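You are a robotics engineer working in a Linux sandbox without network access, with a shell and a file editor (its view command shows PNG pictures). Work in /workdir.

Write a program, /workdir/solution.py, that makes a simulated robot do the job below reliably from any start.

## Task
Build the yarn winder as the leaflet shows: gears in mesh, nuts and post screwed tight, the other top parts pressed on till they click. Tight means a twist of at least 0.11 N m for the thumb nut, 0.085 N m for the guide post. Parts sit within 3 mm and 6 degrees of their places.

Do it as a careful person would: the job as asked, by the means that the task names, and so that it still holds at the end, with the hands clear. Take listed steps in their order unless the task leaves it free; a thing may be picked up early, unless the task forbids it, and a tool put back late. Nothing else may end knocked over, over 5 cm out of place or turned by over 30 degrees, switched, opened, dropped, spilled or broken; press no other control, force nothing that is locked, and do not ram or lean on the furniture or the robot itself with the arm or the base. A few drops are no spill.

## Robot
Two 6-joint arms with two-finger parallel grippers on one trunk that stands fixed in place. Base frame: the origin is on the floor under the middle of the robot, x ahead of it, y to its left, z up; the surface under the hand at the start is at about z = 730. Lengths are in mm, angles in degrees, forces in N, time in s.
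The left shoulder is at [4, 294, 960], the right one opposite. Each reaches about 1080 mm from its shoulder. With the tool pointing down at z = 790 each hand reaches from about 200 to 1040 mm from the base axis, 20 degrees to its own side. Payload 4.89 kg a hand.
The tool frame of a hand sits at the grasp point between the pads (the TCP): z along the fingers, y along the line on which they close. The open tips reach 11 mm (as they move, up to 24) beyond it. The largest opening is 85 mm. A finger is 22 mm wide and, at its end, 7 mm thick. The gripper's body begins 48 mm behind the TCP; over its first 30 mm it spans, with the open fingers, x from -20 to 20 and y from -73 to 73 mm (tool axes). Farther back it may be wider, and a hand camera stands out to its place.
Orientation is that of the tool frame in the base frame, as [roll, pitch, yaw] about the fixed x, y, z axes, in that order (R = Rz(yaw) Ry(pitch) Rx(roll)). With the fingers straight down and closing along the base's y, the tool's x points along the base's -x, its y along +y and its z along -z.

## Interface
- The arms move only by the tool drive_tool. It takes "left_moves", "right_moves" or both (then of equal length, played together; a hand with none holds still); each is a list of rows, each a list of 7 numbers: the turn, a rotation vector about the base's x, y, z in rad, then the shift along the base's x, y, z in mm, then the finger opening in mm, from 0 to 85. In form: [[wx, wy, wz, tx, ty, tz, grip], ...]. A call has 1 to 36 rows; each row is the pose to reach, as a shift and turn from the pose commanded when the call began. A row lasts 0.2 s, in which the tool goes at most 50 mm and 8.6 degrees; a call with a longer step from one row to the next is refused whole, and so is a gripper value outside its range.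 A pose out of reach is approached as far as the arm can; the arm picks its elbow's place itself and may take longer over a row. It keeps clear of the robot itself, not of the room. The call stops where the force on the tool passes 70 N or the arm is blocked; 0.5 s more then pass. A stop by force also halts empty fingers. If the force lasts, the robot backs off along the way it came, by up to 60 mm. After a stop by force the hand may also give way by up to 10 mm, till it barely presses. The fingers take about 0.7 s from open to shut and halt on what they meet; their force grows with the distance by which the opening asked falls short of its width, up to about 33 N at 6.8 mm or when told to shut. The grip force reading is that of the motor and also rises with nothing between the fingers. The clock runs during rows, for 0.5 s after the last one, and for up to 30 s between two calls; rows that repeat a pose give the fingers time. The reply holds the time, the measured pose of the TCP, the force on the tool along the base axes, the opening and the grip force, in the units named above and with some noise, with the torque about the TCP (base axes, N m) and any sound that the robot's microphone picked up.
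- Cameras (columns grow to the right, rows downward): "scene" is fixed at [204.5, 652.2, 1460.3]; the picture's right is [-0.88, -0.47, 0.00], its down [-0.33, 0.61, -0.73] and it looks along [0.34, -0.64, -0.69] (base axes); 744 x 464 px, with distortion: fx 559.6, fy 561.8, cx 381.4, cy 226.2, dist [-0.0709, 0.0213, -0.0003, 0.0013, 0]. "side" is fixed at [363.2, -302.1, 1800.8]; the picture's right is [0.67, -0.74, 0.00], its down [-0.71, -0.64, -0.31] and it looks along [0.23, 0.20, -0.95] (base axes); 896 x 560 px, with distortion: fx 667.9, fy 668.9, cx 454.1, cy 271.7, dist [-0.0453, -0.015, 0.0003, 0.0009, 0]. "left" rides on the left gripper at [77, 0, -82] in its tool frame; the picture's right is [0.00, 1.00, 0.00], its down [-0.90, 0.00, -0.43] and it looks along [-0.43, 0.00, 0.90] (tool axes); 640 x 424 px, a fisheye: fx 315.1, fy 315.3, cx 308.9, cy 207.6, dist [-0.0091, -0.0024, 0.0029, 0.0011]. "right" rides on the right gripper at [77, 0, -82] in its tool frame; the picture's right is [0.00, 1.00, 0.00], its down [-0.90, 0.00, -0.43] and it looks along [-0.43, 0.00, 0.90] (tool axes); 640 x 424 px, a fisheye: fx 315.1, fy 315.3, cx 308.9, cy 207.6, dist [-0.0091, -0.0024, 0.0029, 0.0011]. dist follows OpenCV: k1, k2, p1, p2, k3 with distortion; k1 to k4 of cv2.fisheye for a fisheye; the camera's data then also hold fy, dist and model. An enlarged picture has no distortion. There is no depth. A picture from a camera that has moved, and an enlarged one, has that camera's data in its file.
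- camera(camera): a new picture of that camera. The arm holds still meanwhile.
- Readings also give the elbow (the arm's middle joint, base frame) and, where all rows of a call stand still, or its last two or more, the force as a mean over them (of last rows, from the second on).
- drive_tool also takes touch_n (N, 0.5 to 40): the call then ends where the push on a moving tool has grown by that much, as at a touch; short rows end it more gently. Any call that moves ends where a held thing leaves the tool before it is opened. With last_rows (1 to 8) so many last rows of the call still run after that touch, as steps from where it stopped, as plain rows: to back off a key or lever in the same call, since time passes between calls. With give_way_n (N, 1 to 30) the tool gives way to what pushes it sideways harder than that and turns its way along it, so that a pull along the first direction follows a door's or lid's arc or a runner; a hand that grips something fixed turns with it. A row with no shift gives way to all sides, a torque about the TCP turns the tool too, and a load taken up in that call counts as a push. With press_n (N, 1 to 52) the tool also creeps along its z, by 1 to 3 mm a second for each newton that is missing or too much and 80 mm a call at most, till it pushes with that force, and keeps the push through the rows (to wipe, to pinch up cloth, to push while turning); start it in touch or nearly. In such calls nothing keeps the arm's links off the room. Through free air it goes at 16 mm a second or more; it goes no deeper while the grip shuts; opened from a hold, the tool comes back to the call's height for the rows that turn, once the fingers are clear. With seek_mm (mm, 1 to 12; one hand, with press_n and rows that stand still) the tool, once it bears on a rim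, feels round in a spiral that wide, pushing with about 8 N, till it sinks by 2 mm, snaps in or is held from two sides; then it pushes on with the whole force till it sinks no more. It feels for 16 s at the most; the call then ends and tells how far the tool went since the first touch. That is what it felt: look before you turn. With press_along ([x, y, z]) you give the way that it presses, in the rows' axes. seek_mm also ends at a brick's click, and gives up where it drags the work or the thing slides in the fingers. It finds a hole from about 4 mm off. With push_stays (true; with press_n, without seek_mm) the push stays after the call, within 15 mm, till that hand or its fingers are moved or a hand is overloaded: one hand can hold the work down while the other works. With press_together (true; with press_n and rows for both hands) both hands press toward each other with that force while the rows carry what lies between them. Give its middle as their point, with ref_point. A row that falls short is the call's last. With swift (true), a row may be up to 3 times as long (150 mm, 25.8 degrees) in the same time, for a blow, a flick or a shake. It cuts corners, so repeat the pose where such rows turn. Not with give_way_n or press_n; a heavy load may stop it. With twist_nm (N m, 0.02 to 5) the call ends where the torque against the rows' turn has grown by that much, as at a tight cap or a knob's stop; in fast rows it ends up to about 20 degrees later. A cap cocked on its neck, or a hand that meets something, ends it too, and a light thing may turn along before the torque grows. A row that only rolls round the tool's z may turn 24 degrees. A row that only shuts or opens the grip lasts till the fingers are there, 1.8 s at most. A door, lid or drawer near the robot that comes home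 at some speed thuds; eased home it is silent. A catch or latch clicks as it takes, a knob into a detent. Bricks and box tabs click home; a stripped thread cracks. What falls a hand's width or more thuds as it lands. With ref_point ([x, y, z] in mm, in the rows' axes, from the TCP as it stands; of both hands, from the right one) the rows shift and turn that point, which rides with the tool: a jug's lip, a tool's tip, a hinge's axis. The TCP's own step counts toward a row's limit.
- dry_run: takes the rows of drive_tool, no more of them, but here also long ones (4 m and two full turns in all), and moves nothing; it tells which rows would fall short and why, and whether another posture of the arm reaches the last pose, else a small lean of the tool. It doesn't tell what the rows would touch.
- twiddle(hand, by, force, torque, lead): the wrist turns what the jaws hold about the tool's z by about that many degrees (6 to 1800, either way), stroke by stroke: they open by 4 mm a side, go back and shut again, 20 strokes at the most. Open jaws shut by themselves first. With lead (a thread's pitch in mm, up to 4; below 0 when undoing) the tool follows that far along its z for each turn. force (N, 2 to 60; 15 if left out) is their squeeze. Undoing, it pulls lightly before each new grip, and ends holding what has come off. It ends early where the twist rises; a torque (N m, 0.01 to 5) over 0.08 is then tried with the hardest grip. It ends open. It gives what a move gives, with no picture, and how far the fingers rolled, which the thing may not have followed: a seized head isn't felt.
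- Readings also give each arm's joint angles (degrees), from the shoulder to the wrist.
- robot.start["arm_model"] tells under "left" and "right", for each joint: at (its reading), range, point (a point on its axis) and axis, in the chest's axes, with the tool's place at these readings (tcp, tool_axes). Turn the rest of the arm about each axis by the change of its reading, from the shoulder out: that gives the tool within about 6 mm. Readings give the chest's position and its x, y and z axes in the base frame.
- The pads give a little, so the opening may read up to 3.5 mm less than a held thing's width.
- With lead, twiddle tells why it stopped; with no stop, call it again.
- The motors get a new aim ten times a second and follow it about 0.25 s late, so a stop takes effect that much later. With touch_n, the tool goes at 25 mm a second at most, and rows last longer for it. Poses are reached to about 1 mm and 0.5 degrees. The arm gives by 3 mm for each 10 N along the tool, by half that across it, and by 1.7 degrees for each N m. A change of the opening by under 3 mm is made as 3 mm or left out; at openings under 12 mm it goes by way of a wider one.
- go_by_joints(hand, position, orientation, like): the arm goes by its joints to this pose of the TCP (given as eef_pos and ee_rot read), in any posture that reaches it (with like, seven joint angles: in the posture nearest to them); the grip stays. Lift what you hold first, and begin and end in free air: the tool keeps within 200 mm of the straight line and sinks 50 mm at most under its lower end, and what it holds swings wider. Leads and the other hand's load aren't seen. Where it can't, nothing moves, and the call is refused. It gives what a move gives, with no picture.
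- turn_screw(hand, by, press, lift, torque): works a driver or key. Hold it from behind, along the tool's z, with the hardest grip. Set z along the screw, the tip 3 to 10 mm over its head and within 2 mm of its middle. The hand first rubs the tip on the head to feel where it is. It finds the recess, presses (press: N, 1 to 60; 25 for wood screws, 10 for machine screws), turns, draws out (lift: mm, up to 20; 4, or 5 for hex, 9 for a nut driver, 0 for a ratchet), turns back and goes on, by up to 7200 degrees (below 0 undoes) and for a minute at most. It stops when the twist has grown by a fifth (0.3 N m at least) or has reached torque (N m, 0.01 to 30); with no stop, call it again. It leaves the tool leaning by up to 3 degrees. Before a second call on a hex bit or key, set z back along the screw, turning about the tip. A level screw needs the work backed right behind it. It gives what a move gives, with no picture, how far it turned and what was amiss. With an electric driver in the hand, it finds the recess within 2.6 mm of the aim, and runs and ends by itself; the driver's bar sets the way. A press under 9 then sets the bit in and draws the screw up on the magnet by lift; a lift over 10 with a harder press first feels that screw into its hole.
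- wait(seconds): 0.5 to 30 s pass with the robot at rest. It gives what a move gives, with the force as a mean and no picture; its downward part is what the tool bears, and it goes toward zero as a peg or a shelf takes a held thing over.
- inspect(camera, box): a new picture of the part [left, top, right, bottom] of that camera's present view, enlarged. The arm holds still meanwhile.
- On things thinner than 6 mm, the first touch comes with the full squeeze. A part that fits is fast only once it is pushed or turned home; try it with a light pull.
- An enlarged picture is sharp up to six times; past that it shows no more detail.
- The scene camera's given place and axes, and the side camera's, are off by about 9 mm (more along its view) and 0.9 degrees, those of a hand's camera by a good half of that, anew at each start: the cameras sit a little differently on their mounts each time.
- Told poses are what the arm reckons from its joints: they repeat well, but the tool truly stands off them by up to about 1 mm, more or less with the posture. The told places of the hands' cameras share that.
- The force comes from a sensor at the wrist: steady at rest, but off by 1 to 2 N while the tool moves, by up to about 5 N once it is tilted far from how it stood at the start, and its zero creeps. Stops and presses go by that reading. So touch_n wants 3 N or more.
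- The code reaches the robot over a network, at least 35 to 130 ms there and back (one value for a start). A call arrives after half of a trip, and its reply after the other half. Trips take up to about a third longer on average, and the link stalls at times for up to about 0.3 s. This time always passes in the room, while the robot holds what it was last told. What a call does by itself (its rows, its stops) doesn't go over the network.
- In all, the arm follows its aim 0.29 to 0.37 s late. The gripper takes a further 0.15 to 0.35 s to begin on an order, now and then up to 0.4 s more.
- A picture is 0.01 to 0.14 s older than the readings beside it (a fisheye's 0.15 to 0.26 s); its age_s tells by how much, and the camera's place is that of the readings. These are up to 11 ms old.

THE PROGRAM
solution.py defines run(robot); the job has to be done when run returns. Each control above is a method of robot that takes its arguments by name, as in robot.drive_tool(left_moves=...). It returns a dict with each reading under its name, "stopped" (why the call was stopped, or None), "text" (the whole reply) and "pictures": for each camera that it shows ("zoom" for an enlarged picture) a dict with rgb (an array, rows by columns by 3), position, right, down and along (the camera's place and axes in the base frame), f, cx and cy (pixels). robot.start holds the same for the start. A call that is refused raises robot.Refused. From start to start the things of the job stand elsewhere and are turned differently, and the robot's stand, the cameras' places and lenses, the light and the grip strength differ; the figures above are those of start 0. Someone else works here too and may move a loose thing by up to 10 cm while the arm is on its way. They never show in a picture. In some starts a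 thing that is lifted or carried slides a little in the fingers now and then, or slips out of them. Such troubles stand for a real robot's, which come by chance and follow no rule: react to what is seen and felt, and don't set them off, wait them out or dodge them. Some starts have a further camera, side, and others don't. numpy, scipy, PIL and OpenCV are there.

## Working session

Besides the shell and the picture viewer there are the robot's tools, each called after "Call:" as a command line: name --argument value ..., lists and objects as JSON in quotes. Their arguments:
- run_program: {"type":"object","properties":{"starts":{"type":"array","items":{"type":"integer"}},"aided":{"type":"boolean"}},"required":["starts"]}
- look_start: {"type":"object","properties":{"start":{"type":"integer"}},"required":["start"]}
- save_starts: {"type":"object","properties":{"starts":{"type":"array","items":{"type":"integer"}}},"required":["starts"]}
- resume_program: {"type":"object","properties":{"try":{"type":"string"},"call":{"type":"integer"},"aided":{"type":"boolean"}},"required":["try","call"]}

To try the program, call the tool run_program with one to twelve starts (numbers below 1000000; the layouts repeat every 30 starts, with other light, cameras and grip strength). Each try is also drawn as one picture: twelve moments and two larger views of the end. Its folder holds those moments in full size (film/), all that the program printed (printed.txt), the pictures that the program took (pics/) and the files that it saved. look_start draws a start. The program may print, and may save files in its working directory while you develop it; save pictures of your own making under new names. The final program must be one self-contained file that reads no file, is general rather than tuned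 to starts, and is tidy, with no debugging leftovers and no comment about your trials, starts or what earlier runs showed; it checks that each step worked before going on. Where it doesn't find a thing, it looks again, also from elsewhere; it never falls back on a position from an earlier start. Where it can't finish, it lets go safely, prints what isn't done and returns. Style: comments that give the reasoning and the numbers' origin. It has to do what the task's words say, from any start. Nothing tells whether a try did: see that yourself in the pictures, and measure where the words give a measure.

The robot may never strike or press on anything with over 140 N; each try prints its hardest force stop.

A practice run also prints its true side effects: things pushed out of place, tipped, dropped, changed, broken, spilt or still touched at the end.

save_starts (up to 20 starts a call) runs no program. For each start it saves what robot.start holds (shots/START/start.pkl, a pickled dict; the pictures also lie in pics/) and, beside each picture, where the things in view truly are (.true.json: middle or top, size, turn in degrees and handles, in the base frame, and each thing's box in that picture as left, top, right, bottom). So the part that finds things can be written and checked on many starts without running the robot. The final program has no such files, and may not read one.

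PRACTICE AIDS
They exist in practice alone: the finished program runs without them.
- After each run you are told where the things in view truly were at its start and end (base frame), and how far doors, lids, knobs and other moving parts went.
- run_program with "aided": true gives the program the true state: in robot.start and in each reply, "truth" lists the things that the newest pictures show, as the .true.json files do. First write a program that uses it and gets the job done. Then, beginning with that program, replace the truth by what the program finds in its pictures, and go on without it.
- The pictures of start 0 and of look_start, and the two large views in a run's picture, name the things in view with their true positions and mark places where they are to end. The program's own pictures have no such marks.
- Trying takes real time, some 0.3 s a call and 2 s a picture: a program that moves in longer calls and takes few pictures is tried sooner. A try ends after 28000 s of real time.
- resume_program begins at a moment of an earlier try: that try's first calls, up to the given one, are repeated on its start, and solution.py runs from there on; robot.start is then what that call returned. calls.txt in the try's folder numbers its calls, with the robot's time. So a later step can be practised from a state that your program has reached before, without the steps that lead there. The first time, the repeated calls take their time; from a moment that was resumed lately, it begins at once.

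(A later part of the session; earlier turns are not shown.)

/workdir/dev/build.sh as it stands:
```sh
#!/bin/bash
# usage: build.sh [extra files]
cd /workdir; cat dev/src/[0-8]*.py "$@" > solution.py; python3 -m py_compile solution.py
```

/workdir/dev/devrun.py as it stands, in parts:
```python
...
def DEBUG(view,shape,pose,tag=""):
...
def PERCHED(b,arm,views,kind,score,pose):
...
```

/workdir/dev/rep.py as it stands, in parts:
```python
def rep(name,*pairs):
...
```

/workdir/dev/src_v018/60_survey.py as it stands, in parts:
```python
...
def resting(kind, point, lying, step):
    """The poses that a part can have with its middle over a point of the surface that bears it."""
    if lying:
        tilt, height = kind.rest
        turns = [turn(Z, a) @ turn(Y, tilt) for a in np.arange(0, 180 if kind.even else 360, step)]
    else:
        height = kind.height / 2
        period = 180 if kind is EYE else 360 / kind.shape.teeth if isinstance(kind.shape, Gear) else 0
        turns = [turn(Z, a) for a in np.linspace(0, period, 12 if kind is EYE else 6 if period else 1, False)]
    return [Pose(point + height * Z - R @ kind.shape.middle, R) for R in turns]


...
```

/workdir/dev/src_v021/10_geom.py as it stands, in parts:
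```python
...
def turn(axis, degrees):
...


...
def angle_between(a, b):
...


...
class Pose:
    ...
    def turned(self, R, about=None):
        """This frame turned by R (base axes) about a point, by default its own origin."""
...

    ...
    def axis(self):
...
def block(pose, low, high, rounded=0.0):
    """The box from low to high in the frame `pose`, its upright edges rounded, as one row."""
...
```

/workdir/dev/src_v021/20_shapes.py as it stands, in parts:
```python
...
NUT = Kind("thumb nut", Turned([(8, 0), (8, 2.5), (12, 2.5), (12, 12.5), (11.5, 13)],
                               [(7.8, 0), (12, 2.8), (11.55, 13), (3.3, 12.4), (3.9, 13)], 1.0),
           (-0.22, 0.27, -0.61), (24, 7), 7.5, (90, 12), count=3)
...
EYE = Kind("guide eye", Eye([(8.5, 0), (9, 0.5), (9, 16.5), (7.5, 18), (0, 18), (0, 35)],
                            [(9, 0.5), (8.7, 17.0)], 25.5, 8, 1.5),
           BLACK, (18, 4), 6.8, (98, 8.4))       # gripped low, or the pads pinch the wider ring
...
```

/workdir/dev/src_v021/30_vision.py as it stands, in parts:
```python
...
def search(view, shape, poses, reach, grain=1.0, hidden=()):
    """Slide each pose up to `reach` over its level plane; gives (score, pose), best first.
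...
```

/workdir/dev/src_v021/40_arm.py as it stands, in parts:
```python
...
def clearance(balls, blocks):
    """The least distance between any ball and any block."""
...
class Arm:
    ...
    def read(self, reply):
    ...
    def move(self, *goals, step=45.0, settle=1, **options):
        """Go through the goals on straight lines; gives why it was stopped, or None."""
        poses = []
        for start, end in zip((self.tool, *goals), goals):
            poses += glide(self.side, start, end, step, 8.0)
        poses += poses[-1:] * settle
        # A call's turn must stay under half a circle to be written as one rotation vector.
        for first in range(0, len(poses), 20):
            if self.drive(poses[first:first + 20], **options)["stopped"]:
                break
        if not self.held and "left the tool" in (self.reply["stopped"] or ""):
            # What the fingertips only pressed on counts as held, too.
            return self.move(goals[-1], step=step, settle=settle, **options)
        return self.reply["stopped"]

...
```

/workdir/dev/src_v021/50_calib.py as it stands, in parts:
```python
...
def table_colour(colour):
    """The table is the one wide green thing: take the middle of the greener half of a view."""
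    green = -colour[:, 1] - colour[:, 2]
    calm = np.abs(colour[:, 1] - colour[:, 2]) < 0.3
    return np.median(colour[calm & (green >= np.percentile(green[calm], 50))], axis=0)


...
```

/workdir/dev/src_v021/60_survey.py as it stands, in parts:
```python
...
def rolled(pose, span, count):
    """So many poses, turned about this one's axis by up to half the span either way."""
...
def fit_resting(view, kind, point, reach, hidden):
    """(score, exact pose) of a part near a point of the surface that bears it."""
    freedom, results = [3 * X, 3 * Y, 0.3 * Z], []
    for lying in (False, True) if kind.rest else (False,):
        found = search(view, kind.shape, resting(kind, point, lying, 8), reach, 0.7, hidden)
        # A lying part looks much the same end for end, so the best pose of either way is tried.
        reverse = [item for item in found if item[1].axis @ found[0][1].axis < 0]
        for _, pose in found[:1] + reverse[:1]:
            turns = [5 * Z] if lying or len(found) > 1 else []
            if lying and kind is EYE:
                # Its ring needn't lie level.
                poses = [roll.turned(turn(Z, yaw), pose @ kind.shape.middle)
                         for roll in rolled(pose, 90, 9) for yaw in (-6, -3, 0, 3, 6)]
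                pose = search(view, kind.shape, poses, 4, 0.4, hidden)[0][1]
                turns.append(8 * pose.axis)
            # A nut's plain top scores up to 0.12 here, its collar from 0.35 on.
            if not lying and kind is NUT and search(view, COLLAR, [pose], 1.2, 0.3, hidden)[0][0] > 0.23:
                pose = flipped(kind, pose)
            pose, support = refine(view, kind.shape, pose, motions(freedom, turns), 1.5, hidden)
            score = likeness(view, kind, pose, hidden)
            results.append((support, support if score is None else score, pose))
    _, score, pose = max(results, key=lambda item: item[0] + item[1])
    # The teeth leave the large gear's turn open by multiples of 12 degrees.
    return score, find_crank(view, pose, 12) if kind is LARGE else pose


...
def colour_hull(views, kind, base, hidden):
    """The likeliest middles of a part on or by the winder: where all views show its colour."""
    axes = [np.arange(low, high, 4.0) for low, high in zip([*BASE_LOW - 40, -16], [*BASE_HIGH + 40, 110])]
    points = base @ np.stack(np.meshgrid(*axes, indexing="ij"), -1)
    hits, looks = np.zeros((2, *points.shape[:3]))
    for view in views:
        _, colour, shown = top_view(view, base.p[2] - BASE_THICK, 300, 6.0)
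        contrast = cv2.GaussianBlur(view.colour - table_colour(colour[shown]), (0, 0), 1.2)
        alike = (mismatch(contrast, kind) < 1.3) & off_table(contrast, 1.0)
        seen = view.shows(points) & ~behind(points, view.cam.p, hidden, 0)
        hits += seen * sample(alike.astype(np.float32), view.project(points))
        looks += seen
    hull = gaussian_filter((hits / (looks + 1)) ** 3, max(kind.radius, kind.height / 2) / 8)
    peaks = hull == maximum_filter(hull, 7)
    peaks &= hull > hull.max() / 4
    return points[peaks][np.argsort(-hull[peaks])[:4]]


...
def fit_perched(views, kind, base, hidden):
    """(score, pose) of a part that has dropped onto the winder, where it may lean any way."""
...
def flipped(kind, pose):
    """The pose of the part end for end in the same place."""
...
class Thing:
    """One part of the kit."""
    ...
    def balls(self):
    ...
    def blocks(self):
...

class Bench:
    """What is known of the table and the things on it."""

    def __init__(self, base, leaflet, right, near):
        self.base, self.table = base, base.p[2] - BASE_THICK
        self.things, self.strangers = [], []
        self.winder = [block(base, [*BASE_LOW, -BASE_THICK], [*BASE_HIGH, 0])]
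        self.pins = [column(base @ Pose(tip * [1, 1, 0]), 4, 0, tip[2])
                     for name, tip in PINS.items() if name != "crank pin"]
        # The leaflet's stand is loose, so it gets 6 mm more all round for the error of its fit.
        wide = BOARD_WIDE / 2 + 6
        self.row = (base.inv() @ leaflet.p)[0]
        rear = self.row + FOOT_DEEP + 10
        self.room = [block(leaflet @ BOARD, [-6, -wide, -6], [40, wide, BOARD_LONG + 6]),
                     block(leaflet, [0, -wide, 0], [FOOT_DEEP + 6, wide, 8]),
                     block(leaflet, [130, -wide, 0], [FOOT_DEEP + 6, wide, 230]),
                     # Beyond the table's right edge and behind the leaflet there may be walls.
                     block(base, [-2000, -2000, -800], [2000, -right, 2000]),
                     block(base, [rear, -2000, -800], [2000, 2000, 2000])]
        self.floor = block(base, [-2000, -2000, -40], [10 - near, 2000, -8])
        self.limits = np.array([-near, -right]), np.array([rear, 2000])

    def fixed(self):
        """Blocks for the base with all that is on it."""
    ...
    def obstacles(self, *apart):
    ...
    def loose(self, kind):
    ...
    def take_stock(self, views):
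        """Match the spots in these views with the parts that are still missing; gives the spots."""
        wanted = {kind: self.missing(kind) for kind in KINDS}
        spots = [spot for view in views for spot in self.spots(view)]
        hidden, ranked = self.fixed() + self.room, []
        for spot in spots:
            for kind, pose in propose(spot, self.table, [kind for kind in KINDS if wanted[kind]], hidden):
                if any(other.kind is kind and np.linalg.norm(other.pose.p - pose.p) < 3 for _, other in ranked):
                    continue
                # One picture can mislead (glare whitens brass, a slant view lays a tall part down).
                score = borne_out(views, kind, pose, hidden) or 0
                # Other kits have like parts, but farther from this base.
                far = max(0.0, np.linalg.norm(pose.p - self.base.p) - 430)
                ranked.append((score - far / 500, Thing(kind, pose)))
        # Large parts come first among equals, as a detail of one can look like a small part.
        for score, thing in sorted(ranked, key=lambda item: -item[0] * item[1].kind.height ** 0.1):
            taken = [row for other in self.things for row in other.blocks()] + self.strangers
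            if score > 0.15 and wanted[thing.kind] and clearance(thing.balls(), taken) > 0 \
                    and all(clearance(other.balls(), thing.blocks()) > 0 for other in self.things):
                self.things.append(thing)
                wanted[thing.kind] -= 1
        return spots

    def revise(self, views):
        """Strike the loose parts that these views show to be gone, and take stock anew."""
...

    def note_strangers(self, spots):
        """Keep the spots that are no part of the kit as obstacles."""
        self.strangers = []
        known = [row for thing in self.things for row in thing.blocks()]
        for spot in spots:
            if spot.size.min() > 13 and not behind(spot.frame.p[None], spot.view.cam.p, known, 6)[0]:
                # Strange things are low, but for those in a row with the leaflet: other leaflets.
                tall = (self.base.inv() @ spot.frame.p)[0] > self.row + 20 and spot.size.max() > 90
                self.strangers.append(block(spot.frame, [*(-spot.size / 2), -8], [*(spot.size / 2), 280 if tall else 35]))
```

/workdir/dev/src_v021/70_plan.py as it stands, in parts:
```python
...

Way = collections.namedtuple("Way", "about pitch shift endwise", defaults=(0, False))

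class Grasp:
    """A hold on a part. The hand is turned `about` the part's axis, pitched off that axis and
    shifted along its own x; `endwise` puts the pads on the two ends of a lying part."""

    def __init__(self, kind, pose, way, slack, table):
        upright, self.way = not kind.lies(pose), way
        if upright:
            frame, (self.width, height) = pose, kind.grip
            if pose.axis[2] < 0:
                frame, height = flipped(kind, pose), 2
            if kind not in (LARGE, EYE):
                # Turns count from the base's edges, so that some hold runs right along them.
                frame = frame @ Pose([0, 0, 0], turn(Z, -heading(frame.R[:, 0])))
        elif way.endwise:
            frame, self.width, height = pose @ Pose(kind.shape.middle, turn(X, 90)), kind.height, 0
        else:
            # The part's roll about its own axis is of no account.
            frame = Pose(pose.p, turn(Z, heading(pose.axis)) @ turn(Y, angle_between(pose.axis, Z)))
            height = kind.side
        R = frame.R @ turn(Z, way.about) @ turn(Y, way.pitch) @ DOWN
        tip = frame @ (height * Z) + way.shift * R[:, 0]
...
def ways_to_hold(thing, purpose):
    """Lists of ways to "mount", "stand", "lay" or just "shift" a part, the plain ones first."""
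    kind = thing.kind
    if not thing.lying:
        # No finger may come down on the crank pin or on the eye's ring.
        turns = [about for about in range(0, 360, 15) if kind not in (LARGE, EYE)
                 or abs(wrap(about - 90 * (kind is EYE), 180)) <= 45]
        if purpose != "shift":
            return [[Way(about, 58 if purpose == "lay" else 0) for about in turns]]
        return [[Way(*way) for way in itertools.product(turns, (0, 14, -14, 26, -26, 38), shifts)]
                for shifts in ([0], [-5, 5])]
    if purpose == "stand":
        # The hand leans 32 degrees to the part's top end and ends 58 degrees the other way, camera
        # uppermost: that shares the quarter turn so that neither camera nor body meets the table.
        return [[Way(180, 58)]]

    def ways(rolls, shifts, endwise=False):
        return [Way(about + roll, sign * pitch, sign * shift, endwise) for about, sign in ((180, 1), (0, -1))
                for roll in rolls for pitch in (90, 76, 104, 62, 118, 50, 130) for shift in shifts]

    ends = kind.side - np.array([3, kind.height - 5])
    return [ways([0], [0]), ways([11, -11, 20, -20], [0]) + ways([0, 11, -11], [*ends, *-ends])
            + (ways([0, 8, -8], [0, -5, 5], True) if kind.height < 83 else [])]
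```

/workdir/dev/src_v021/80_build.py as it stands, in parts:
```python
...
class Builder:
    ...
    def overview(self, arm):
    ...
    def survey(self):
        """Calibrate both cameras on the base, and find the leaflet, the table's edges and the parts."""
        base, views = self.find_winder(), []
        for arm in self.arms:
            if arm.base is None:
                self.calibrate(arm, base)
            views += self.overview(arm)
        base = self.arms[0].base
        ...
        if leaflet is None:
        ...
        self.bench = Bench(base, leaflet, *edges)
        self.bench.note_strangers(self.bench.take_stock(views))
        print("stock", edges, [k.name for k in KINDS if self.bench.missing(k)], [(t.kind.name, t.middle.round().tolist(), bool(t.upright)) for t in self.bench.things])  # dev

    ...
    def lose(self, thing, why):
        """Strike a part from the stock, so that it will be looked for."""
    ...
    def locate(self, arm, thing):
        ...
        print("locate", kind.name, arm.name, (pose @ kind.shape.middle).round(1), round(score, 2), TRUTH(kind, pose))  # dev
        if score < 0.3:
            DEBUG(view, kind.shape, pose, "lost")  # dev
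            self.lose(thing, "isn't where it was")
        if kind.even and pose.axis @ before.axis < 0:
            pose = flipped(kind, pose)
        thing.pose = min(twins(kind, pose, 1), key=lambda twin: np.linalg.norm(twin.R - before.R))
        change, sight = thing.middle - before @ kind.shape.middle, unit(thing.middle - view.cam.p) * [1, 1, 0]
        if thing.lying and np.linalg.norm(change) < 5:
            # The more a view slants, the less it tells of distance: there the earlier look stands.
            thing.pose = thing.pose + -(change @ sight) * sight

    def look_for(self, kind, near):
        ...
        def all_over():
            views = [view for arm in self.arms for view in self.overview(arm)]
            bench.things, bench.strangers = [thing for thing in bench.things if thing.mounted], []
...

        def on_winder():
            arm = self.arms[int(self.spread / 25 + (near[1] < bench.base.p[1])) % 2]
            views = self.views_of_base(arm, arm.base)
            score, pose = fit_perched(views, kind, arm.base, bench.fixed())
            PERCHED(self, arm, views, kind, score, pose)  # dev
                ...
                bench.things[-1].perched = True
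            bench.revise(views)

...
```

```bash
cd /workdir && cat > /tmp/e.py <<'EOF'
exec(open('/workdir/dev/rep.py').read())
rep('60_survey.py',
('''            if lying and kind is EYE:
                # Its ring''','''            # A nut's plain top'''),
'''            if lying:
                # The eye's ring needn't lie level.
                rolls = rolled(pose, 90, 9) if kind is EYE else [pose]
                poses = [roll.turned(turn(Z, yaw), pose @ kind.shape.middle)
                         for roll in rolls for yaw in range(-6, 7, 2)]
                pose = search(view, kind.shape, poses, 4, 0.4, hidden)[0][1]
                turns += [8 * pose.axis] * (kind is EYE)
''',
'''    peaks &= hull > hull.max() / 4
    return points[peaks][np.argsort(-hull[peaks])[:4]]''',
'''    peaks &= hull > hull.max() / 8
    return points[peaks][np.argsort(-hull[peaks])[:8]]''',
'''                # Other kits have like parts, but farther from this base.
                far = max(0.0, np.linalg.norm(pose.p - self.base.p) - 430)
                ranked.append((score - far / 500, Thing(kind, pose)))''',
'''                far = max(0.0, np.linalg.norm(pose.p - self.base.p) - KIT_REACH)
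                ranked.append((score - far / 300, Thing(kind, pose)))''',
'''class Bench:
''','''KIT_REACH = 470     # the kit lies about this near its base; other kits farther off have like parts


class Bench:
''',
'''    def note_strangers(self, spots):
        """Keep the spots that are no part of the kit as obstacles."""
        self.strangers = []
        known = [row for thing in self.things for row in thing.blocks()]
''','''    def start_over(self, views):
        """Forget what lies on the table, take stock, and keep the spots that are left as obstacles."""
        self.things = [thing for thing in self.things if thing.mounted or thing.perched]
        self.strangers = [row for row in self.strangers if np.linalg.norm(row[:3] - self.base.p) > KIT_REACH + 30]
        spots, self.strangers = self.take_stock(views), []
        known = [row for thing in self.things for row in thing.blocks()]
''')
rep('30_vision.py')
rep('50_calib.py','''    calm = np.abs(colour[:, 1] - colour[:, 2]) < 0.3
''','''    calm = np.abs(colour[:, 1] - colour[:, 2]) < 0.3
    calm |= not calm.any()
''')
rep('40_arm.py','''poses[first:first + 20], **options''','''poses[max(first - 1, 0):first + 20], **options''')
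rep('70_plan.py',
'''"about pitch shift endwise", defaults=(0, False))''','''"about pitch shift endwise deep", defaults=(0, False, False))''',
'''    shifted along its own x; `endwise` puts the pads on the two ends of a lying part."""''',
'''    shifted along its own x; `endwise` puts the pads on the two ends of a lying part, and `deep`
    takes an upright one at its foot."""''',
'''            if pose.axis[2] < 0:
                frame, height = flipped(kind, pose), 2
''','''            if pose.axis[2] < 0:
                frame, height = flipped(kind, pose), 2
            elif way.deep:
                height = 2.5
''',
'''        return [[Way(*way) for way in itertools.product(turns, (0, 14, -14, 26, -26, 38), shifts)]
''','''        # The usual hold takes only a nut's top 6 mm, too little where its height is unsure.
        return [[Way(*way, deep=kind is NUT) for way in itertools.product(turns, (0, 14, -14, 26, -26, 38), shifts)]
''')
rep('80_build.py',
'''        self.bench.note_strangers(self.bench.take_stock(views))
''','''        self.bench.start_over(views)
''',
('''            views = [view for arm in self.arms for view in self.overview(arm)]''','''        def on_winder'''),
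'''            bench.start_over([view for arm in self.arms for view in self.overview(arm)])

''',
('''            score, pose = fit_perched(''','''            bench.revise(views)'''),
'''            known = [row for thing in bench.loose(kind) for row in thing.blocks()]
            score, pose = fit_perched(views, kind, arm.base, bench.fixed() + known)
            PERCHED(self, arm, views, kind, score, pose)  # dev
            if score > 0.3:
                # Taken a little too high, it keeps the fingertips off what it rests on.
                thing = Thing(kind, pose + 1.5 * Z)
                thing.perched = clearance(thing.balls(), bench.fixed()) < 6
                bench.things.append(thing)
''',
'''        if score < 0.3:
            DEBUG(view, kind.shape, pose, "lost")  # dev
            self.lose(thing, "isn't where it was")
        if kind.even and pose.axis @ before.axis < 0:
            pose = flipped(kind, pose)
''','''        if kind.even and pose.axis @ before.axis < 0:
            pose = flipped(kind, pose)
        # A faint fit will do where it only confirms what an earlier look has shown.
        same = np.linalg.norm(pose.p - before.p) < 5 and angle_between(pose.axis, before.axis) < 8
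        if score < (0.2 if same else 0.3):
            DEBUG(view, kind.shape, pose, "lost")  # dev
            self.lose(thing, "isn't where it was")
''')
EOF
python3 /tmp/e.py && grep -n "note_strangers" -r dev/*.py dev/src; cat dev/ds.py | head -40
```

```text
dev/ds.py:16:    b.note_strangers(b.take_stock(sv)); return b,sv,[k for k in KINDS if b.missing(k)]
exec(open('/workdir/dev/lib.py').read())
def load(s,run='007'):
    d=pickle.load(open(f'/workdir/runs/{run}_start{s}/data.pkl','rb'))
    mounts={t[1]:(Pose(t[2],t[3]),Pose(t[4],t[5])) for t in d if t[0]=='mount'}
    views=[(t[0],t[1],View(t[2],Pose(t[3],t[4]),mounts[t[1]][0],t[5])) for t in d if t[0]!='mount']
    return mounts,views
import re,ast
NAMES={'gear spacer':SPACER,'large gear':LARGE,'middle gear':MIDDLE,'small gear':SMALL,'thumb nut':NUT,'crank handle':HANDLE,'yarn platter':PLATTER,'winding cone':CONE,'tension spool':SPOOL,'guide post':POST,'guide eye':EYE}
sys.path.insert(0,'/workdir/dev'); from stats import truth
def bench_of(s):
    m,vs=load(s); base=m['left'][1]
    sv=[v for t,a,v in vs if t=='survey']
    lf=find_leaflet(sv[-1],base)
    hid=[block(base,[*BASE_LOW,-20],[*BASE_HIGH,0]),block(lf@BOARD,[0,-210,0],[3,210,303]),block(lf,[0,-210,0],[193,210,3])]
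    b=Bench(base,lf,table_edge(sv,base,-Y,hid),table_edge(sv,base,-X,hid))
    b.note_strangers(b.take_stock(sv)); return b,sv,[k for k in KINDS if b.missing(k)]
def plan_view(b,sz=0.4):
    im=np.full((int(1000*sz),int(1600*sz),3),255,np.uint8)
    def px(p): return np.stack([(850-p[...,1])*sz,(1250-p[...,0])*sz],-1)
    def box(row,col):
        c=np.array(list(itertools.product((-1,1),repeat=3)))*row[12:15]@row[3:12].reshape(3,3).T+row[:3]
        cv2.polylines(im,[cv2.convexHull(px(c).astype(np.int32))],True,col)
    for r in b.room+b.winder: box(r,(0,0,0))
    for r in b.strangers: box(r,(255,0,0) if r[14]>100 else (255,150,0))
    for t in b.things:
        for r in t.blocks(): box(r,(0,0,255))
    return im
```

```bash
cd /workdir && cat > /tmp/e.py <<'EOF'
exec(open('/workdir/dev/rep.py').read())
rep('60_survey.py',
('''        self.strangers = [row for row in self.strangers if np''','''        known = [row'''),
'''        self.strangers = list(self.neighbours)
        spots = self.take_stock(views)
''',
'''        self.things, self.strangers = [], []
''','''        self.things, self.strangers = [], []
        self.neighbours = []        # strangers that lay beyond the kit's reach from the first
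''',
'''                self.strangers.append(block(spot.frame, [*(-spot.size / 2), -8], [*(spot.size / 2), 280 if tall else 35]))
''','''                half = spot.size / 2
                self.strangers.append(block(spot.frame, [*-half, -8], [*half, 280 if tall else 35]))
        self.neighbours = self.neighbours or [row for row in self.strangers
                                              if np.linalg.norm(row[:3] - self.base.p) > KIT_REACH + 30]
''')
EOF
python3 /tmp/e.py && sed -i 's/b.note_strangers(b.take_stock(sv));/b.start_over(sv);/' dev/ds.py && time python3 dev/reg.py sl
```

```text
(0, [], [], 16)
(1, [], [], 16)
(2, [], [], 16)
(3, [], [], 16)
(4, [], [], 15)
(5, [], [], 17)
(6, [], [], 16)
(7, [], [], 16)
(8, [], [('guide eye', 12)], 14)
(9, [], [], 16)
(10, [], [], 15)
(11, [], [], 16)
('018_start6', 111, 'spacer', 0.03, 0, 90, np.float64(64.3))
('019_start8', 353, 'middle gear', 0.24, 180, 0, np.float64(1.0))
('019_start8', 377, 'middle gear', 0.25, 180, 0, np.float64(1.6))
('019_start8', 403, 'middle gear', 0.24, 180, 0, np.float64(1.2))
('020_start8', 375, 'thumb nut', 0.32, 178, 180, np.float64(5.9))
('020_start8', 390, 'thumb nut', 0.36, 178, 90, np.float64(10.4))
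('021_start17', 122, 'small gear', 0.1, 0, 0, np.float64(95.9))
('021_start18', 355, 'thumb nut', 0.43, 0, 0, np.float64(608.0))
('021_start18', 358, 'thumb nut', 0.38, 0, 0, np.float64(610.1))
('021_start18', 864, 'tension spool', 0.02, 90, 90, np.float64(53.1))
real	3m59.430s
user	7m26.824s
sys	0m26.855s
```

```bash
cd /workdir && dev/build.sh dev/devrun.py
```

```text
(no output)
```

Call:
run_program --starts '[32,34,35,37,38,39,40,42,45,48]' --aided true

```text
start 32: the program ran to its end; ended at 1489 s after 563 calls; force stops 0; side effects: none; picture: runs/022_start32/film.png
truly, at the start (base frame, mm): gear spacer middle [621.0, -365.0, 735.0], turned -56.0 degrees; gear spacer middle [593.0, -81.0, 735.0], turned -121.0 degrees; gear spacer middle [500.0, -440.0, 735.0], turned -37.0 degrees; large gear middle [655.0, -256.0, 745.0], turned -33.0 degrees; middle gear middle [937.0, -441.0, 741.0], turned -40.0 degrees; small gear middle [814.0, -257.0, 755.0], turned -26.0 degrees; thumb nut middle [759.0, -89.0, 736.0], turned -88.0 degrees; thumb nut middle [583.0, -18.0, 736.0], turned 58.0 degrees; thumb nut middle [829.0, 87.0, 736.0], turned 138.0 degrees; crank handle middle [964.0, -298.0, 741.0], turned 62.0 degrees; yarn platter middle [745.0, 207.0, 738.0], turned -9.0 degrees; winding cone middle [529.0, 119.0, 752.0], turned 47.0 degrees; tension spool middle [767.0, -401.0, 741.0], turned -110.0 degrees; guide post middle [604.0, 240.0, 740.0], turned 35.0 degrees; guide eye middle [831.0, 315.0, 738.0], turned 134.0 degrees
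truly, at the end (base frame, mm): gear spacer middle [670.0, -32.0, 755.0], turned -27.0 degrees; gear spacer middle [670.0, -105.0, 755.0], turned -120.0 degrees; gear spacer middle [670.0, 14.0, 755.0], turned -22.0 degrees; large gear middle [670.0, -105.0, 775.0], turned -87.0 degrees; middle gear middle [670.0, -32.0, 771.0], turned 58.0 degrees; small gear middle [670.0, 14.0, 785.0], turned -30.0 degrees; thumb nut middle [670.0, -105.0, 790.0], turned -25.0 degrees; thumb nut middle [670.0, -32.0, 789.0], turned 118.0 degrees; thumb nut middle [670.0, 13.0, 824.0], turned 118.0 degrees; crank handle middle [671.0, -136.0, 797.0], turned 32.0 degrees; yarn platter middle [670.0, 14.0, 808.0], turned -25.0 degrees; winding cone middle [670.0, 14.0, 850.0], turned -30.0 degrees; tension spool middle [705.0, 102.0, 765.0], turned -75.0 degrees; guide post middle [640.0, 102.0, 791.0], turned 69.0 degrees; guide eye middle [640.0, 102.0, 838.0], turned -90.0 degrees; braiding bobbin middle [605.0, 467.0, 748.0], turned -90.0 degrees
SETBACK the small gear isn't what the jaws shut on
SETBACK the hand was stopped on its way: stopped in row 16 (left hand): the held thing left the to
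SETBACK the guide eye slipped from the fingers
The yarn winder is built.

start 34: the program ran to its end; ended at 1386 s after 505 calls; force stops 0; side effects: none; picture: runs/022_start34/film.png
truly, at the start (base frame, mm): gear spacer middle [749.0, -564.0, 735.0], turned -153.0 degrees; gear spacer middle [573.0, -449.0, 735.0], turned -159.0 degrees; gear spacer middle [730.0, -222.0, 735.0], turned 68.0 degrees; large gear middle [431.0, -222.0, 745.0], turned -99.0 degrees; middle gear middle [668.0, -444.0, 741.0], turned 32.0 degrees; small gear middle [821.0, -481.0, 755.0], turned -73.0 degrees; thumb nut middle [808.0, 140.0, 736.0], turned -80.0 degrees; thumb nut middle [746.0, -80.0, 736.0], turned -6.0 degrees; thumb nut middle [679.0, 45.0, 736.0], turned 51.0 degrees; crank handle middle [743.0, -340.0, 741.0], turned 86.0 degrees; yarn platter middle [501.0, -58.0, 738.0], turned 109.0 degrees; winding cone middle [878.0, 226.0, 752.0], turned -70.0 degrees; tension spool middle [359.0, -369.0, 741.0], turned -96.0 degrees; guide post middle [751.0, 59.0, 740.0], turned -141.0 degrees; guide eye middle [481.0, 293.0, 738.0], turned -108.0 degrees; yarn winder leaflet middle [914.0, -120.0, 863.0], turned -90.0 degrees
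truly, at the end (base frame, mm): gear spacer middle [620.0, -86.0, 755.0], turned -99.0 degrees; gear spacer middle [620.0, -132.0, 755.0], turned -130.0 degrees; gear spacer middle [620.0, -205.0, 755.0], turned 83.0 degrees; large gear middle [620.0, -205.0, 775.0], turned -90.0 degrees; middle gear middle [620.0, -132.0, 771.0], turned 80.0 degrees; small gear middle [620.0, -86.0, 785.0], turned -60.0 degrees; thumb nut middle [620.0, -87.0, 824.0], turned -75.0 degrees; thumb nut middle [620.0, -132.0, 790.0], turned 33.0 degrees; thumb nut middle [620.0, -205.0, 789.0], turned 36.0 degrees; crank handle middle [743.0, -340.0, 741.0], turned 86.0 degrees; yarn platter middle [620.0, -86.0, 808.0], turned 108.0 degrees; winding cone middle [878.0, 226.0, 752.0], turned -70.0 degrees; tension spool middle [359.0, -369.0, 741.0], turned -96.0 degrees; guide post middle [590.0, 2.0, 791.0], turned 35.0 degrees; guide eye middle [481.0, 293.0, 738.0], turned -108.0 degrees; braiding bobbin middle [555.0, 367.0, 748.0], turned -90.0 degrees
SETBACK the tension spool isn't what the jaws shut on
SETBACK the tension spool isn't what the jaws shut on
SETBACK the tension spool isn't what the jaws shut on
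SETBACK the tension spool isn't what the jaws shut on
SETBACK the tension spool isn't what the jaws shut on
SETBACK the tension spool isn't what the jaws shut on
SETBACK the tension spool isn't what the jaws shut on
SETBACK the tension spool isn't what the jaws shut on
SETBACK the tension spool isn't what the jaws shut on
SETBACK the tension spool isn't what the jaws shut on
SETBACK the tension spool isn't what the jaws shut on
SETBACK the tension spool isn't what the jaws shut on
Stopped because the tension spool isn't what the jaws shut on. Not done: tension spool on

start 35: the program ran to its end; ended at 1465 s after 550 calls; force stops 0; side effects: none; picture: runs/022_start35/film.png
truly, at the start (base frame, mm): gear spacer middle [448.0, -219.0, 735.0], turned -32.0 degrees; gear spacer middle [780.0, -346.0, 735.0], turned -63.0 degrees; gear spacer middle [585.0, -182.0, 735.0], turned 84.0 degrees; large gear middle [680.0, -320.0, 745.0], turned -74.0 degrees; middle gear middle [814.0, -509.0, 741.0], turned -138.0 degrees; small gear middle [795.0, -252.0, 755.0], turned 142.0 degrees; thumb nut middle [595.0, 358.0, 736.0], turned -47.0 degrees; thumb nut middle [469.0, 130.0, 736.0], turned 120.0 degrees; thumb nut middle [849.0, 55.0, 736.0], turned 168.0 degrees; crank handle middle [851.0, -95.0, 741.0], turned 27.0 degrees; yarn platter middle [872.0, 343.0, 738.0], turned -76.0 degrees; winding cone middle [630.0, 187.0, 752.0], turned 76.0 degrees; tension spool middle [865.0, -384.0, 741.0], turned 104.0 degrees; guide post middle [849.0, 232.0, 740.0], turned 113.0 degrees; guide eye middle [520.0, 69.0, 738.0], turned 25.0 degrees; braiding bobbin middle [655.0, 417.0, 748.0], turned -90.0 degrees
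truly, at the end (base frame, mm): gear spacer middle [720.0, -37.0, 755.0], turned -73.0 degrees; gear spacer middle [720.0, -82.0, 755.0], turned -32.0 degrees; gear spacer middle [720.0, -155.0, 755.0], turned 85.0 degrees; large gear middle [720.0, -155.0, 775.0], turned -89.0 degrees; middle gear middle [720.0, -82.0, 771.0], turned -120.0 degrees; small gear middle [720.0, -37.0, 785.0], turned 149.0 degrees; thumb nut middle [720.0, -37.0, 824.0], turned -67.0 degrees; thumb nut middle [720.0, -155.0, 790.0], turned 85.0 degrees; thumb nut middle [720.0, -82.0, 790.0], turned 126.0 degrees; crank handle middle [720.0, -186.0, 797.0], turned 129.0 degrees; yarn platter middle [720.0, -37.0, 808.0], turned -76.0 degrees; winding cone middle [720.0, -37.0, 850.0], turned -61.0 degrees; tension spool middle [755.0, 52.0, 765.0], turned 134.0 degrees; guide post middle [690.0, 52.0, 791.0], turned 65.0 degrees; guide eye middle [690.0, 52.0, 838.0], turned 89.0 degrees; braiding bobbin middle [655.0, 417.0, 748.0], turned -90.0 degrees
SETBACK the tension spool doesn't take hold on its pin
The yarn winder is built.

start 37: the program ran to its end; ended at 1341 s after 523 calls; force stops 0; side effects: none; picture: runs/022_start37/film.png
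truly, at the start (base frame, mm): gear spacer middle [570.0, -319.0, 735.0], turned 38.0 degrees; gear spacer middle [527.0, -182.0, 735.0], turned 154.0 degrees; gear spacer middle [549.0, -475.0, 735.0], turned -138.0 degrees; large gear middle [736.0, -220.0, 745.0], turned 165.0 degrees; middle gear middle [422.0, -480.0, 741.0], turned -1.0 degrees; small gear middle [743.0, -394.0, 755.0], turned -44.0 degrees; thumb nut middle [690.0, 205.0, 736.0], turned -15.0 degrees; thumb nut middle [374.0, 57.0, 736.0], turned -129.0 degrees; thumb nut middle [491.0, 0.0, 736.0], turned 133.0 degrees; crank handle middle [398.0, -329.0, 741.0], turned 71.0 degrees; yarn platter middle [682.0, 117.0, 738.0], turned 15.0 degrees; winding cone middle [424.0, 236.0, 752.0], turned -169.0 degrees; tension spool middle [870.0, -418.0, 741.0], turned -86.0 degrees; guide post middle [466.0, 109.0, 740.0], turned -41.0 degrees; guide eye middle [768.0, -17.0, 738.0], turned 73.0 degrees
truly, at the end (base frame, mm): gear spacer middle [620.0, -133.0, 755.0], turned 38.0 degrees; gear spacer middle [620.0, -205.0, 755.0], turned 109.0 degrees; gear spacer middle [620.0, -87.0, 755.0], turned -79.0 degrees; large gear middle [620.0, -205.0, 775.0], turned -90.0 degrees; middle gear middle [620.0, -132.0, 771.0], turned 60.0 degrees; small gear middle [620.0, -86.0, 785.0], turned -29.0 degrees; thumb nut middle [620.0, -87.0, 824.0], turned -8.0 degrees; thumb nut middle [620.0, -205.0, 790.0], turned -158.0 degrees; thumb nut middle [620.0, -132.0, 790.0], turned 136.0 degrees; crank handle middle [455.0, -192.0, 757.0], turned 179.0 degrees; yarn platter middle [620.0, -86.0, 808.0], turned 15.0 degrees; winding cone middle [620.0, -87.0, 850.0], turned 14.0 degrees; tension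 spool middle [655.0, 2.0, 765.0], turned -76.0 degrees; guide post middle [590.0, 2.0, 791.0], turned 34.0 degrees; guide eye middle [590.0, 2.0, 838.0], turned -92.0 degrees
SETBACK the spacer isn't what the jaws shut on
SETBACK drive_tool was refused: row 1 steps farther than a row can; nothing moved
SETBACK drive_tool was refused: row 1 steps farther than a row can; nothing moved
SETBACK drive_tool was refused: row 1 steps farther than a row can; nothing moved
SETBACK drive_tool was refused: row 1 steps farther than a row can; nothing moved
SETBACK drive_tool was refused: row 1 steps farther than a row can; nothing moved
SETBACK drive_tool was refused: row 1 steps farther than a row can; nothing moved
SETBACK drive_tool was refused: row 1 steps farther than a row can; nothing moved
SETBACK drive_tool was refused: row 1 steps farther than a row can; nothing moved
SETBACK drive_tool was refused: row 1 steps farther than a row can; nothing moved
SETBACK drive_tool was refused: row 1 steps farther than a row can; nothing moved
SETBACK drive_tool was refused: row 1 steps farther than a row can; nothing moved
SETBACK drive_tool was refused: row 1 steps farther than a row can; nothing moved
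Stopped because drive_tool was refused: row 1 steps farther than a row can; nothing moved.

start 38: the program ran to its end; ended at 1306 s after 465 calls; force stops 0; side effects: none; picture: runs/022_start38/film.png
truly, at the start (base frame, mm): gear spacer middle [880.0, -310.0, 735.0], turned -94.0 degrees; gear spacer middle [877.0, -444.0, 735.0], turned 27.0 degrees; gear spacer middle [846.0, -374.0, 735.0], turned -13.0 degrees; large gear middle [647.0, -287.0, 745.0], turned -174.0 degrees; middle gear middle [581.0, -413.0, 741.0], turned 62.0 degrees; small gear middle [404.0, -168.0, 755.0], turned -91.0 degrees; thumb nut middle [629.0, 325.0, 736.0], turned -38.0 degrees; thumb nut middle [555.0, 31.0, 736.0], turned 73.0 degrees; thumb nut middle [747.0, 363.0, 736.0], turned 18.0 degrees; crank handle middle [536.0, -28.0, 741.0], turned -129.0 degrees; yarn platter middle [667.0, 218.0, 738.0], turned -91.0 degrees; winding cone middle [469.0, 114.0, 752.0], turned 128.0 degrees; tension spool middle [762.0, -144.0, 741.0], turned 68.0 degrees; guide post middle [773.0, 129.0, 740.0], turned -98.0 degrees; guide eye middle [898.0, 311.0, 738.0], turned -144.0 degrees; yarn winder leaflet middle [945.0, -47.0, 863.0], turned -87.0 degrees
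truly, at the end (base frame, mm): gear spacer middle [670.0, -105.0, 755.0], turned -4.0 degrees; gear spacer middle [670.0, 13.0, 755.0], turned 26.0 degrees; gear spacer middle [670.0, -32.0, 755.0], turned 16.0 degrees; large gear middle [670.0, -105.0, 775.0], turned -90.0 degrees; middle gear middle [670.0, -32.0, 771.0], turned 120.0 degrees; small gear middle [670.0, 13.0, 785.0], turned -60.0 degrees; thumb nut middle [670.0, -105.0, 790.0], turned -93.0 degrees; thumb nut middle [670.0, -32.0, 790.0], turned 80.0 degrees; thumb nut middle [670.0, 13.0, 824.0], turned 25.0 degrees; crank handle middle [536.0, -28.0, 741.0], turned -129.0 degrees; yarn platter middle [670.0, 13.0, 808.0], turned -106.0 degrees; winding cone middle [469.0, 114.0, 752.0], turned 128.0 degrees; tension spool middle [505.0, -167.0, 745.0], turned 119.0 degrees; guide post middle [640.0, 102.0, 791.0], turned 21.0 degrees; guide eye middle [898.0, 311.0, 738.0], turned -144.0 degrees; braiding bobbin middle [605.0, 467.0, 748.0], turned -90.0 degrees
SETBACK the tension spool doesn't take hold on its pin
SETBACK drive_tool was refused: row 1 steps farther than a row can; nothing moved
SETBACK drive_tool was refused: row 1 steps farther than a row can; nothing moved
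SETBACK drive_tool was refused: row 1 steps farther than a row can; nothing moved
SETBACK drive_tool was refused: row 1 steps farther than a row can; nothing moved
SETBACK drive_tool was refused: row 1 steps farther than a row can; nothing moved
SETBACK drive_tool was refused: row 1 steps farther than a row can; nothing moved
SETBACK drive_tool was refused: row 1 steps farther than a row can; nothing moved
SETBACK drive_tool was refused: row 1 steps farther than a row can; nothing moved
SETBACK drive_tool was refused: row 1 steps farther than a row can; nothing moved
SETBACK drive_tool was refused: row 1 steps farther than a row can; nothing moved
SETBACK drive_tool was refused: row 1 steps farther than a row can; nothing moved
Stopped because drive_tool was refused: row 1 steps farther than a row can; nothing moved.

start 39: the program ran to its end; ended at 1504 s after 607 calls; force stops 0; side effects: none; picture: runs/022_start39/film.png
truly, at the start (base frame, mm): gear spacer middle [658.0, -305.0, 735.0], turned -1.0 degrees; gear spacer middle [678.0, -226.0, 735.0], turned -15.0 degrees; gear spacer middle [461.0, -220.0, 735.0], turned -94.0 degrees; large gear middle [529.0, -123.0, 745.0], turned -100.0 degrees; middle gear middle [560.0, -353.0, 741.0], turned 64.0 degrees; small gear middle [875.0, -309.0, 755.0], turned 106.0 degrees; thumb nut middle [882.0, 367.0, 736.0], turned 30.0 degrees; thumb nut middle [549.0, 21.0, 736.0], turned 91.0 degrees; thumb nut middle [725.0, 144.0, 736.0], turned -56.0 degrees; crank handle middle [548.0, -470.0, 741.0], turned 55.0 degrees; yarn platter middle [588.0, 257.0, 738.0], turned -59.0 degrees; winding cone middle [461.0, 92.0, 752.0], turned 176.0 degrees; tension spool middle [761.0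, -86.0, 741.0], turned 149.0 degrees; guide post middle [941.0, 316.0, 740.0], turned -14.0 degrees; guide eye middle [756.0, 218.0, 738.0], turned -87.0 degrees; yarn winder leaflet middle [960.0, 9.0, 863.0], turned -89.0 degrees
truly, at the end (base frame, mm): gear spacer middle [670.0, 13.0, 755.0], turned -6.0 degrees; gear spacer middle [670.0, -105.0, 755.0], turned 2.0 degrees; gear spacer middle [670.0, -32.0, 755.0], turned -63.0 degrees; large gear middle [670.0, -105.0, 775.0], turned -89.0 degrees; middle gear middle [670.0, -32.0, 771.0], turned 139.0 degrees; small gear middle [670.0, 13.0, 785.0], turned 121.0 degrees; thumb nut middle [670.0, 13.0, 824.0], turned 33.0 degrees; thumb nut middle [670.0, -32.0, 790.0], turned 107.0 degrees; thumb nut middle [670.0, -105.0, 790.0], turned -9.0 degrees; crank handle middle [670.0, -136.0, 797.0], turned 38.0 degrees; yarn platter middle [670.0, 13.0, 808.0], turned -59.0 degrees; winding cone middle [670.0, 13.0, 850.0], turned -29.0 degrees; tension spool middle [705.0, 102.0, 765.0], turned 180.0 degrees; guide post middle [640.0, 102.0, 791.0], turned -50.0 degrees; guide eye middle [640.0, 102.0, 838.0], turned -90.0 degrees; braiding bobbin middle [605.0, 467.0, 748.0], turned -90.0 degrees
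SETBACK the spacer isn't what the jaws shut on
SETBACK the tension spool doesn't take hold on its pin
The yarn winder is built.

start 40: the program ran to its end; ended at 1476 s after 556 calls; force stops 0; side effects: none; picture: runs/022_start40/film.png
truly, at the start (base frame, mm): gear spacer middle [855.0, -446.0, 735.0], turned -168.0 degrees; gear spacer middle [718.0, -504.0, 735.0], turned 84.0 degrees; gear spacer middle [575.0, -153.0, 735.0], turned -144.0 degrees; large gear middle [611.0, -333.0, 745.0], turned -161.0 degrees; middle gear middle [754.0, -438.0, 741.0], turned 13.0 degrees; small gear middle [911.0, -384.0, 755.0], turned -129.0 degrees; thumb nut middle [742.0, 43.0, 736.0], turned -177.0 degrees; thumb nut middle [807.0, 177.0, 736.0], turned 160.0 degrees; thumb nut middle [690.0, 295.0, 736.0], turned -63.0 degrees; crank handle middle [402.0, -379.0, 741.0], turned -178.0 degrees; yarn platter middle [522.0, -12.0, 738.0], turned 44.0 degrees; winding cone middle [737.0, 240.0, 752.0], turned -82.0 degrees; tension spool middle [800.0, -166.0, 741.0], turned 126.0 degrees; guide post middle [545.0, 153.0, 740.0], turned 134.0 degrees; guide eye middle [900.0, 162.0, 738.0], turned -6.0 degrees; braiding bobbin middle [605.0, 367.0, 748.0], turned -90.0 degrees
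truly, at the end (base frame, mm): gear spacer middle [670.0, -132.0, 755.0], turned -123.0 degrees; gear spacer middle [670.0, -86.0, 755.0], turned 88.0 degrees; gear spacer middle [670.0, -205.0, 755.0], turned -143.0 degrees; large gear middle [670.0, -205.0, 775.0], turned -88.0 degrees; middle gear middle [670.0, -132.0, 771.0], turned 58.0 degrees; small gear middle [670.0, -86.0, 785.0], turned -1.0 degrees; thumb nut middle [670.0, -132.0, 789.0], turned -177.0 degrees; thumb nut middle [670.0, -205.0, 790.0], turned 122.0 degrees; thumb nut middle [670.0, -86.0, 824.0], turned -41.0 degrees; crank handle middle [671.0, -236.0, 797.0], turned 58.0 degrees; yarn platter middle [670.0, -86.0, 808.0], turned 44.0 degrees; winding cone middle [670.0, -86.0, 850.0], turned -14.0 degrees; tension spool middle [705.0, 2.0, 765.0], turned -9.0 degrees; guide post middle [640.0, 2.0, 791.0], turned -54.0 degrees; guide eye middle [640.0, 2.0, 838.0], turned 88.0 degrees; braiding bobbin middle [605.0, 367.0, 748.0], turned -90.0 degrees
SETBACK the tension spool doesn't take hold on its pin
The yarn winder is built.

start 42: the program ran to its end; ended at 1421 s after 520 calls; force stops 0; side effects: none; picture: runs/022_start42/film.png
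truly, at the start (base frame, mm): gear spacer middle [595.0, -131.0, 735.0], turned -14.0 degrees; gear spacer middle [730.0, -435.0, 735.0], turned 28.0 degrees; gear spacer middle [637.0, -87.0, 735.0], turned 82.0 degrees; large gear middle [702.0, -264.0, 745.0], turned 175.0 degrees; middle gear middle [888.0, -423.0, 741.0], turned 109.0 degrees; small gear middle [784.0, -363.0, 755.0], turned 29.0 degrees; thumb nut middle [851.0, 262.0, 736.0], turned -74.0 degrees; thumb nut middle [509.0, 28.0, 736.0], turned -34.0 degrees; thumb nut middle [731.0, 171.0, 736.0], turned 34.0 degrees; crank handle middle [809.0, 57.0, 741.0], turned 118.0 degrees; yarn platter middle [829.0, -114.0, 738.0], turned -16.0 degrees; winding cone middle [683.0, 369.0, 752.0], turned 71.0 degrees; tension spool middle [464.0, -258.0, 741.0], turned -109.0 degrees; guide post middle [581.0, 291.0, 740.0], turned 179.0 degrees; guide eye middle [754.0, 383.0, 738.0], turned -177.0 degrees; braiding bobbin middle [655.0, 467.0, 748.0], turned -90.0 degrees
truly, at the end (base frame, mm): gear spacer middle [720.0, -32.0, 755.0], turned 16.0 degrees; gear spacer middle [720.0, 13.0, 755.0], turned -20.0 degrees; gear spacer middle [720.0, -105.0, 755.0], turned 98.0 degrees; large gear middle [720.0, -105.0, 775.0], turned -88.0 degrees; middle gear middle [720.0, -32.0, 771.0], turned 119.0 degrees; small gear middle [720.0, 13.0, 785.0], turned 60.0 degrees; thumb nut middle [720.0, 13.0, 824.0], turned 113.0 degrees; thumb nut middle [720.0, -105.0, 790.0], turned -56.0 degrees; thumb nut middle [720.0, -32.0, 790.0], turned 39.0 degrees; crank handle middle [721.0, -136.0, 797.0], turned 134.0 degrees; yarn platter middle [720.0, 13.0, 808.0], turned -1.0 degrees; winding cone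 middle [720.0, 13.0, 850.0], turned -66.0 degrees; tension spool middle [755.0, 102.0, 765.0], turned -92.0 degrees; guide post middle [690.0, 102.0, 791.0], turned 22.0 degrees; guide eye middle [690.0, 102.0, 838.0], turned -88.0 degrees; braiding bobbin middle [655.0, 467.0, 748.0], turned -90.0 degrees
The yarn winder is built.

start 45: the program ran to its end; ended at 1458 s after 584 calls; force stops 0; side effects: none; picture: runs/022_start45/film.png
truly, at the start (base frame, mm): gear spacer middle [770.0, 27.0, 735.0], turned 46.0 degrees; gear spacer middle [808.0, -426.0, 735.0], turned 21.0 degrees; gear spacer middle [720.0, -374.0, 735.0], turned 120.0 degrees; large gear middle [467.0, -218.0, 745.0], turned -61.0 degrees; middle gear middle [771.0, -208.0, 741.0], turned -18.0 degrees; small gear middle [775.0, -124.0, 755.0], turned -8.0 degrees; thumb nut middle [585.0, -61.0, 736.0], turned 95.0 degrees; thumb nut middle [769.0, 239.0, 736.0], turned -87.0 degrees; thumb nut middle [453.0, 54.0, 736.0], turned -174.0 degrees; crank handle middle [667.0, -285.0, 741.0], turned 26.0 degrees; yarn platter middle [506.0, 257.0, 738.0], turned 109.0 degrees; winding cone middle [619.0, 206.0, 752.0], turned -80.0 degrees; tension spool middle [738.0, -312.0, 741.0], turned -8.0 degrees; guide post middle [531.0, 12.0, 740.0], turned -106.0 degrees; guide eye middle [719.0, 356.0, 738.0], turned 39.0 degrees; braiding bobbin middle [605.0, 467.0, 748.0], turned -90.0 degrees
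truly, at the end (base frame, mm): gear spacer middle [670.0, -105.0, 755.0], turned 77.0 degrees; gear spacer middle [670.0, 14.0, 755.0], turned -22.0 degrees; gear spacer middle [670.0, -32.0, 755.0], turned 150.0 degrees; large gear middle [670.0, -105.0, 775.0], turned -90.0 degrees; middle gear middle [670.0, -32.0, 771.0], turned 58.0 degrees; small gear middle [670.0, 14.0, 785.0], turned 1.0 degrees; thumb nut middle [670.0, -32.0, 789.0], turned 155.0 degrees; thumb nut middle [670.0, 13.0, 824.0], turned -79.0 degrees; thumb nut middle [670.0, -105.0, 790.0], turned 160.0 degrees; crank handle middle [670.0, -136.0, 797.0], turned 78.0 degrees; yarn platter middle [670.0, 14.0, 808.0], turned 80.0 degrees; winding cone middle [670.0, 14.0, 850.0], turned 69.0 degrees; tension spool middle [705.0, 102.0, 765.0], turned 69.0 degrees; guide post middle [640.0, 102.0, 791.0], turned 67.0 degrees; guide eye middle [640.0, 102.0, 838.0], turned 90.0 degrees; braiding bobbin middle [605.0, 467.0, 748.0], turned -90.0 degrees
SETBACK the middle gear isn't what the jaws shut on
SETBACK the tension spool doesn't take hold on its pin
The yarn winder is built.

start 48: the program ran to its end; ended at 524 s after 108 calls; force stops 0; side effects: none; picture: runs/022_start48/film.png
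truly, at the start (base frame, mm): gear spacer middle [855.0, -395.0, 735.0], turned -148.0 degrees; gear spacer middle [820.0, -222.0, 735.0], turned 11.0 degrees; gear spacer middle [578.0, -332.0, 735.0], turned 61.0 degrees; large gear middle [657.0, -519.0, 745.0], turned 141.0 degrees; middle gear middle [596.0, -260.0, 741.0], turned 178.0 degrees; small gear middle [771.0, -417.0, 755.0], turned 179.0 degrees; thumb nut middle [848.0, 299.0, 736.0], turned -41.0 degrees; thumb nut middle [802.0, -30.0, 736.0], turned -179.0 degrees; thumb nut middle [796.0, 286.0, 736.0], turned -153.0 degrees; crank handle middle [789.0, -296.0, 741.0], turned -128.0 degrees; yarn platter middle [773.0, 114.0, 738.0], turned 90.0 degrees; winding cone middle [549.0, -11.0, 752.0], turned -158.0 degrees; tension spool middle [735.0, -358.0, 741.0], turned 65.0 degrees; guide post middle [531.0, 247.0, 740.0], turned 12.0 degrees; guide eye middle [572.0, 170.0, 738.0], turned -123.0 degrees
truly, at the end (base frame, mm): gear spacer middle [855.0, -395.0, 735.0], turned -148.0 degrees; gear spacer middle [670.0, -155.0, 755.0], turned 71.0 degrees; gear spacer middle [578.0, -332.0, 735.0], turned 61.0 degrees; large gear middle [657.0, -519.0, 745.0], turned 141.0 degrees; middle gear middle [596.0, -260.0, 741.0], turned 178.0 degrees; small gear middle [771.0, -417.0, 755.0], turned 179.0 degrees; thumb nut middle [848.0, 299.0, 736.0], turned -41.0 degrees; thumb nut middle [802.0, -30.0, 736.0], turned -179.0 degrees; thumb nut middle [796.0, 286.0, 736.0], turned -153.0 degrees; crank handle middle [789.0, -296.0, 741.0], turned -128.0 degrees; yarn platter middle [773.0, 114.0, 738.0], turned 90.0 degrees; winding cone middle [549.0, -11.0, 752.0], turned -158.0 degrees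; tension spool middle [735.0, -358.0, 741.0], turned 65.0 degrees; guide post middle [531.0, 247.0, 740.0], turned 12.0 degrees; guide eye middle [572.0, 170.0, 738.0], turned -123.0 degrees; braiding bobbin middle [605.0, 417.0, 748.0], turned -90.0 degrees
SETBACK the spacer can't be taken where it lies
SETBACK the spacer can't be taken where it lies
SETBACK the spacer can't be taken where it lies
SETBACK the spacer can't be taken where it lies
SETBACK the spacer can't be taken where it lies
SETBACK the spacer can't be taken where it lies
SETBACK the spacer can't be taken where it lies
SETBACK the spacer can't be taken where it lies
SETBACK the spacer can't be taken where it lies
SETBACK the spacer can't be taken where it lies
SETBACK the spacer can't be taken where it lies
SETBACK the spacer can't be taken where it lies
Stopped because the spacer can't be taken where it lies. Not done: spacer on the middle ax
```

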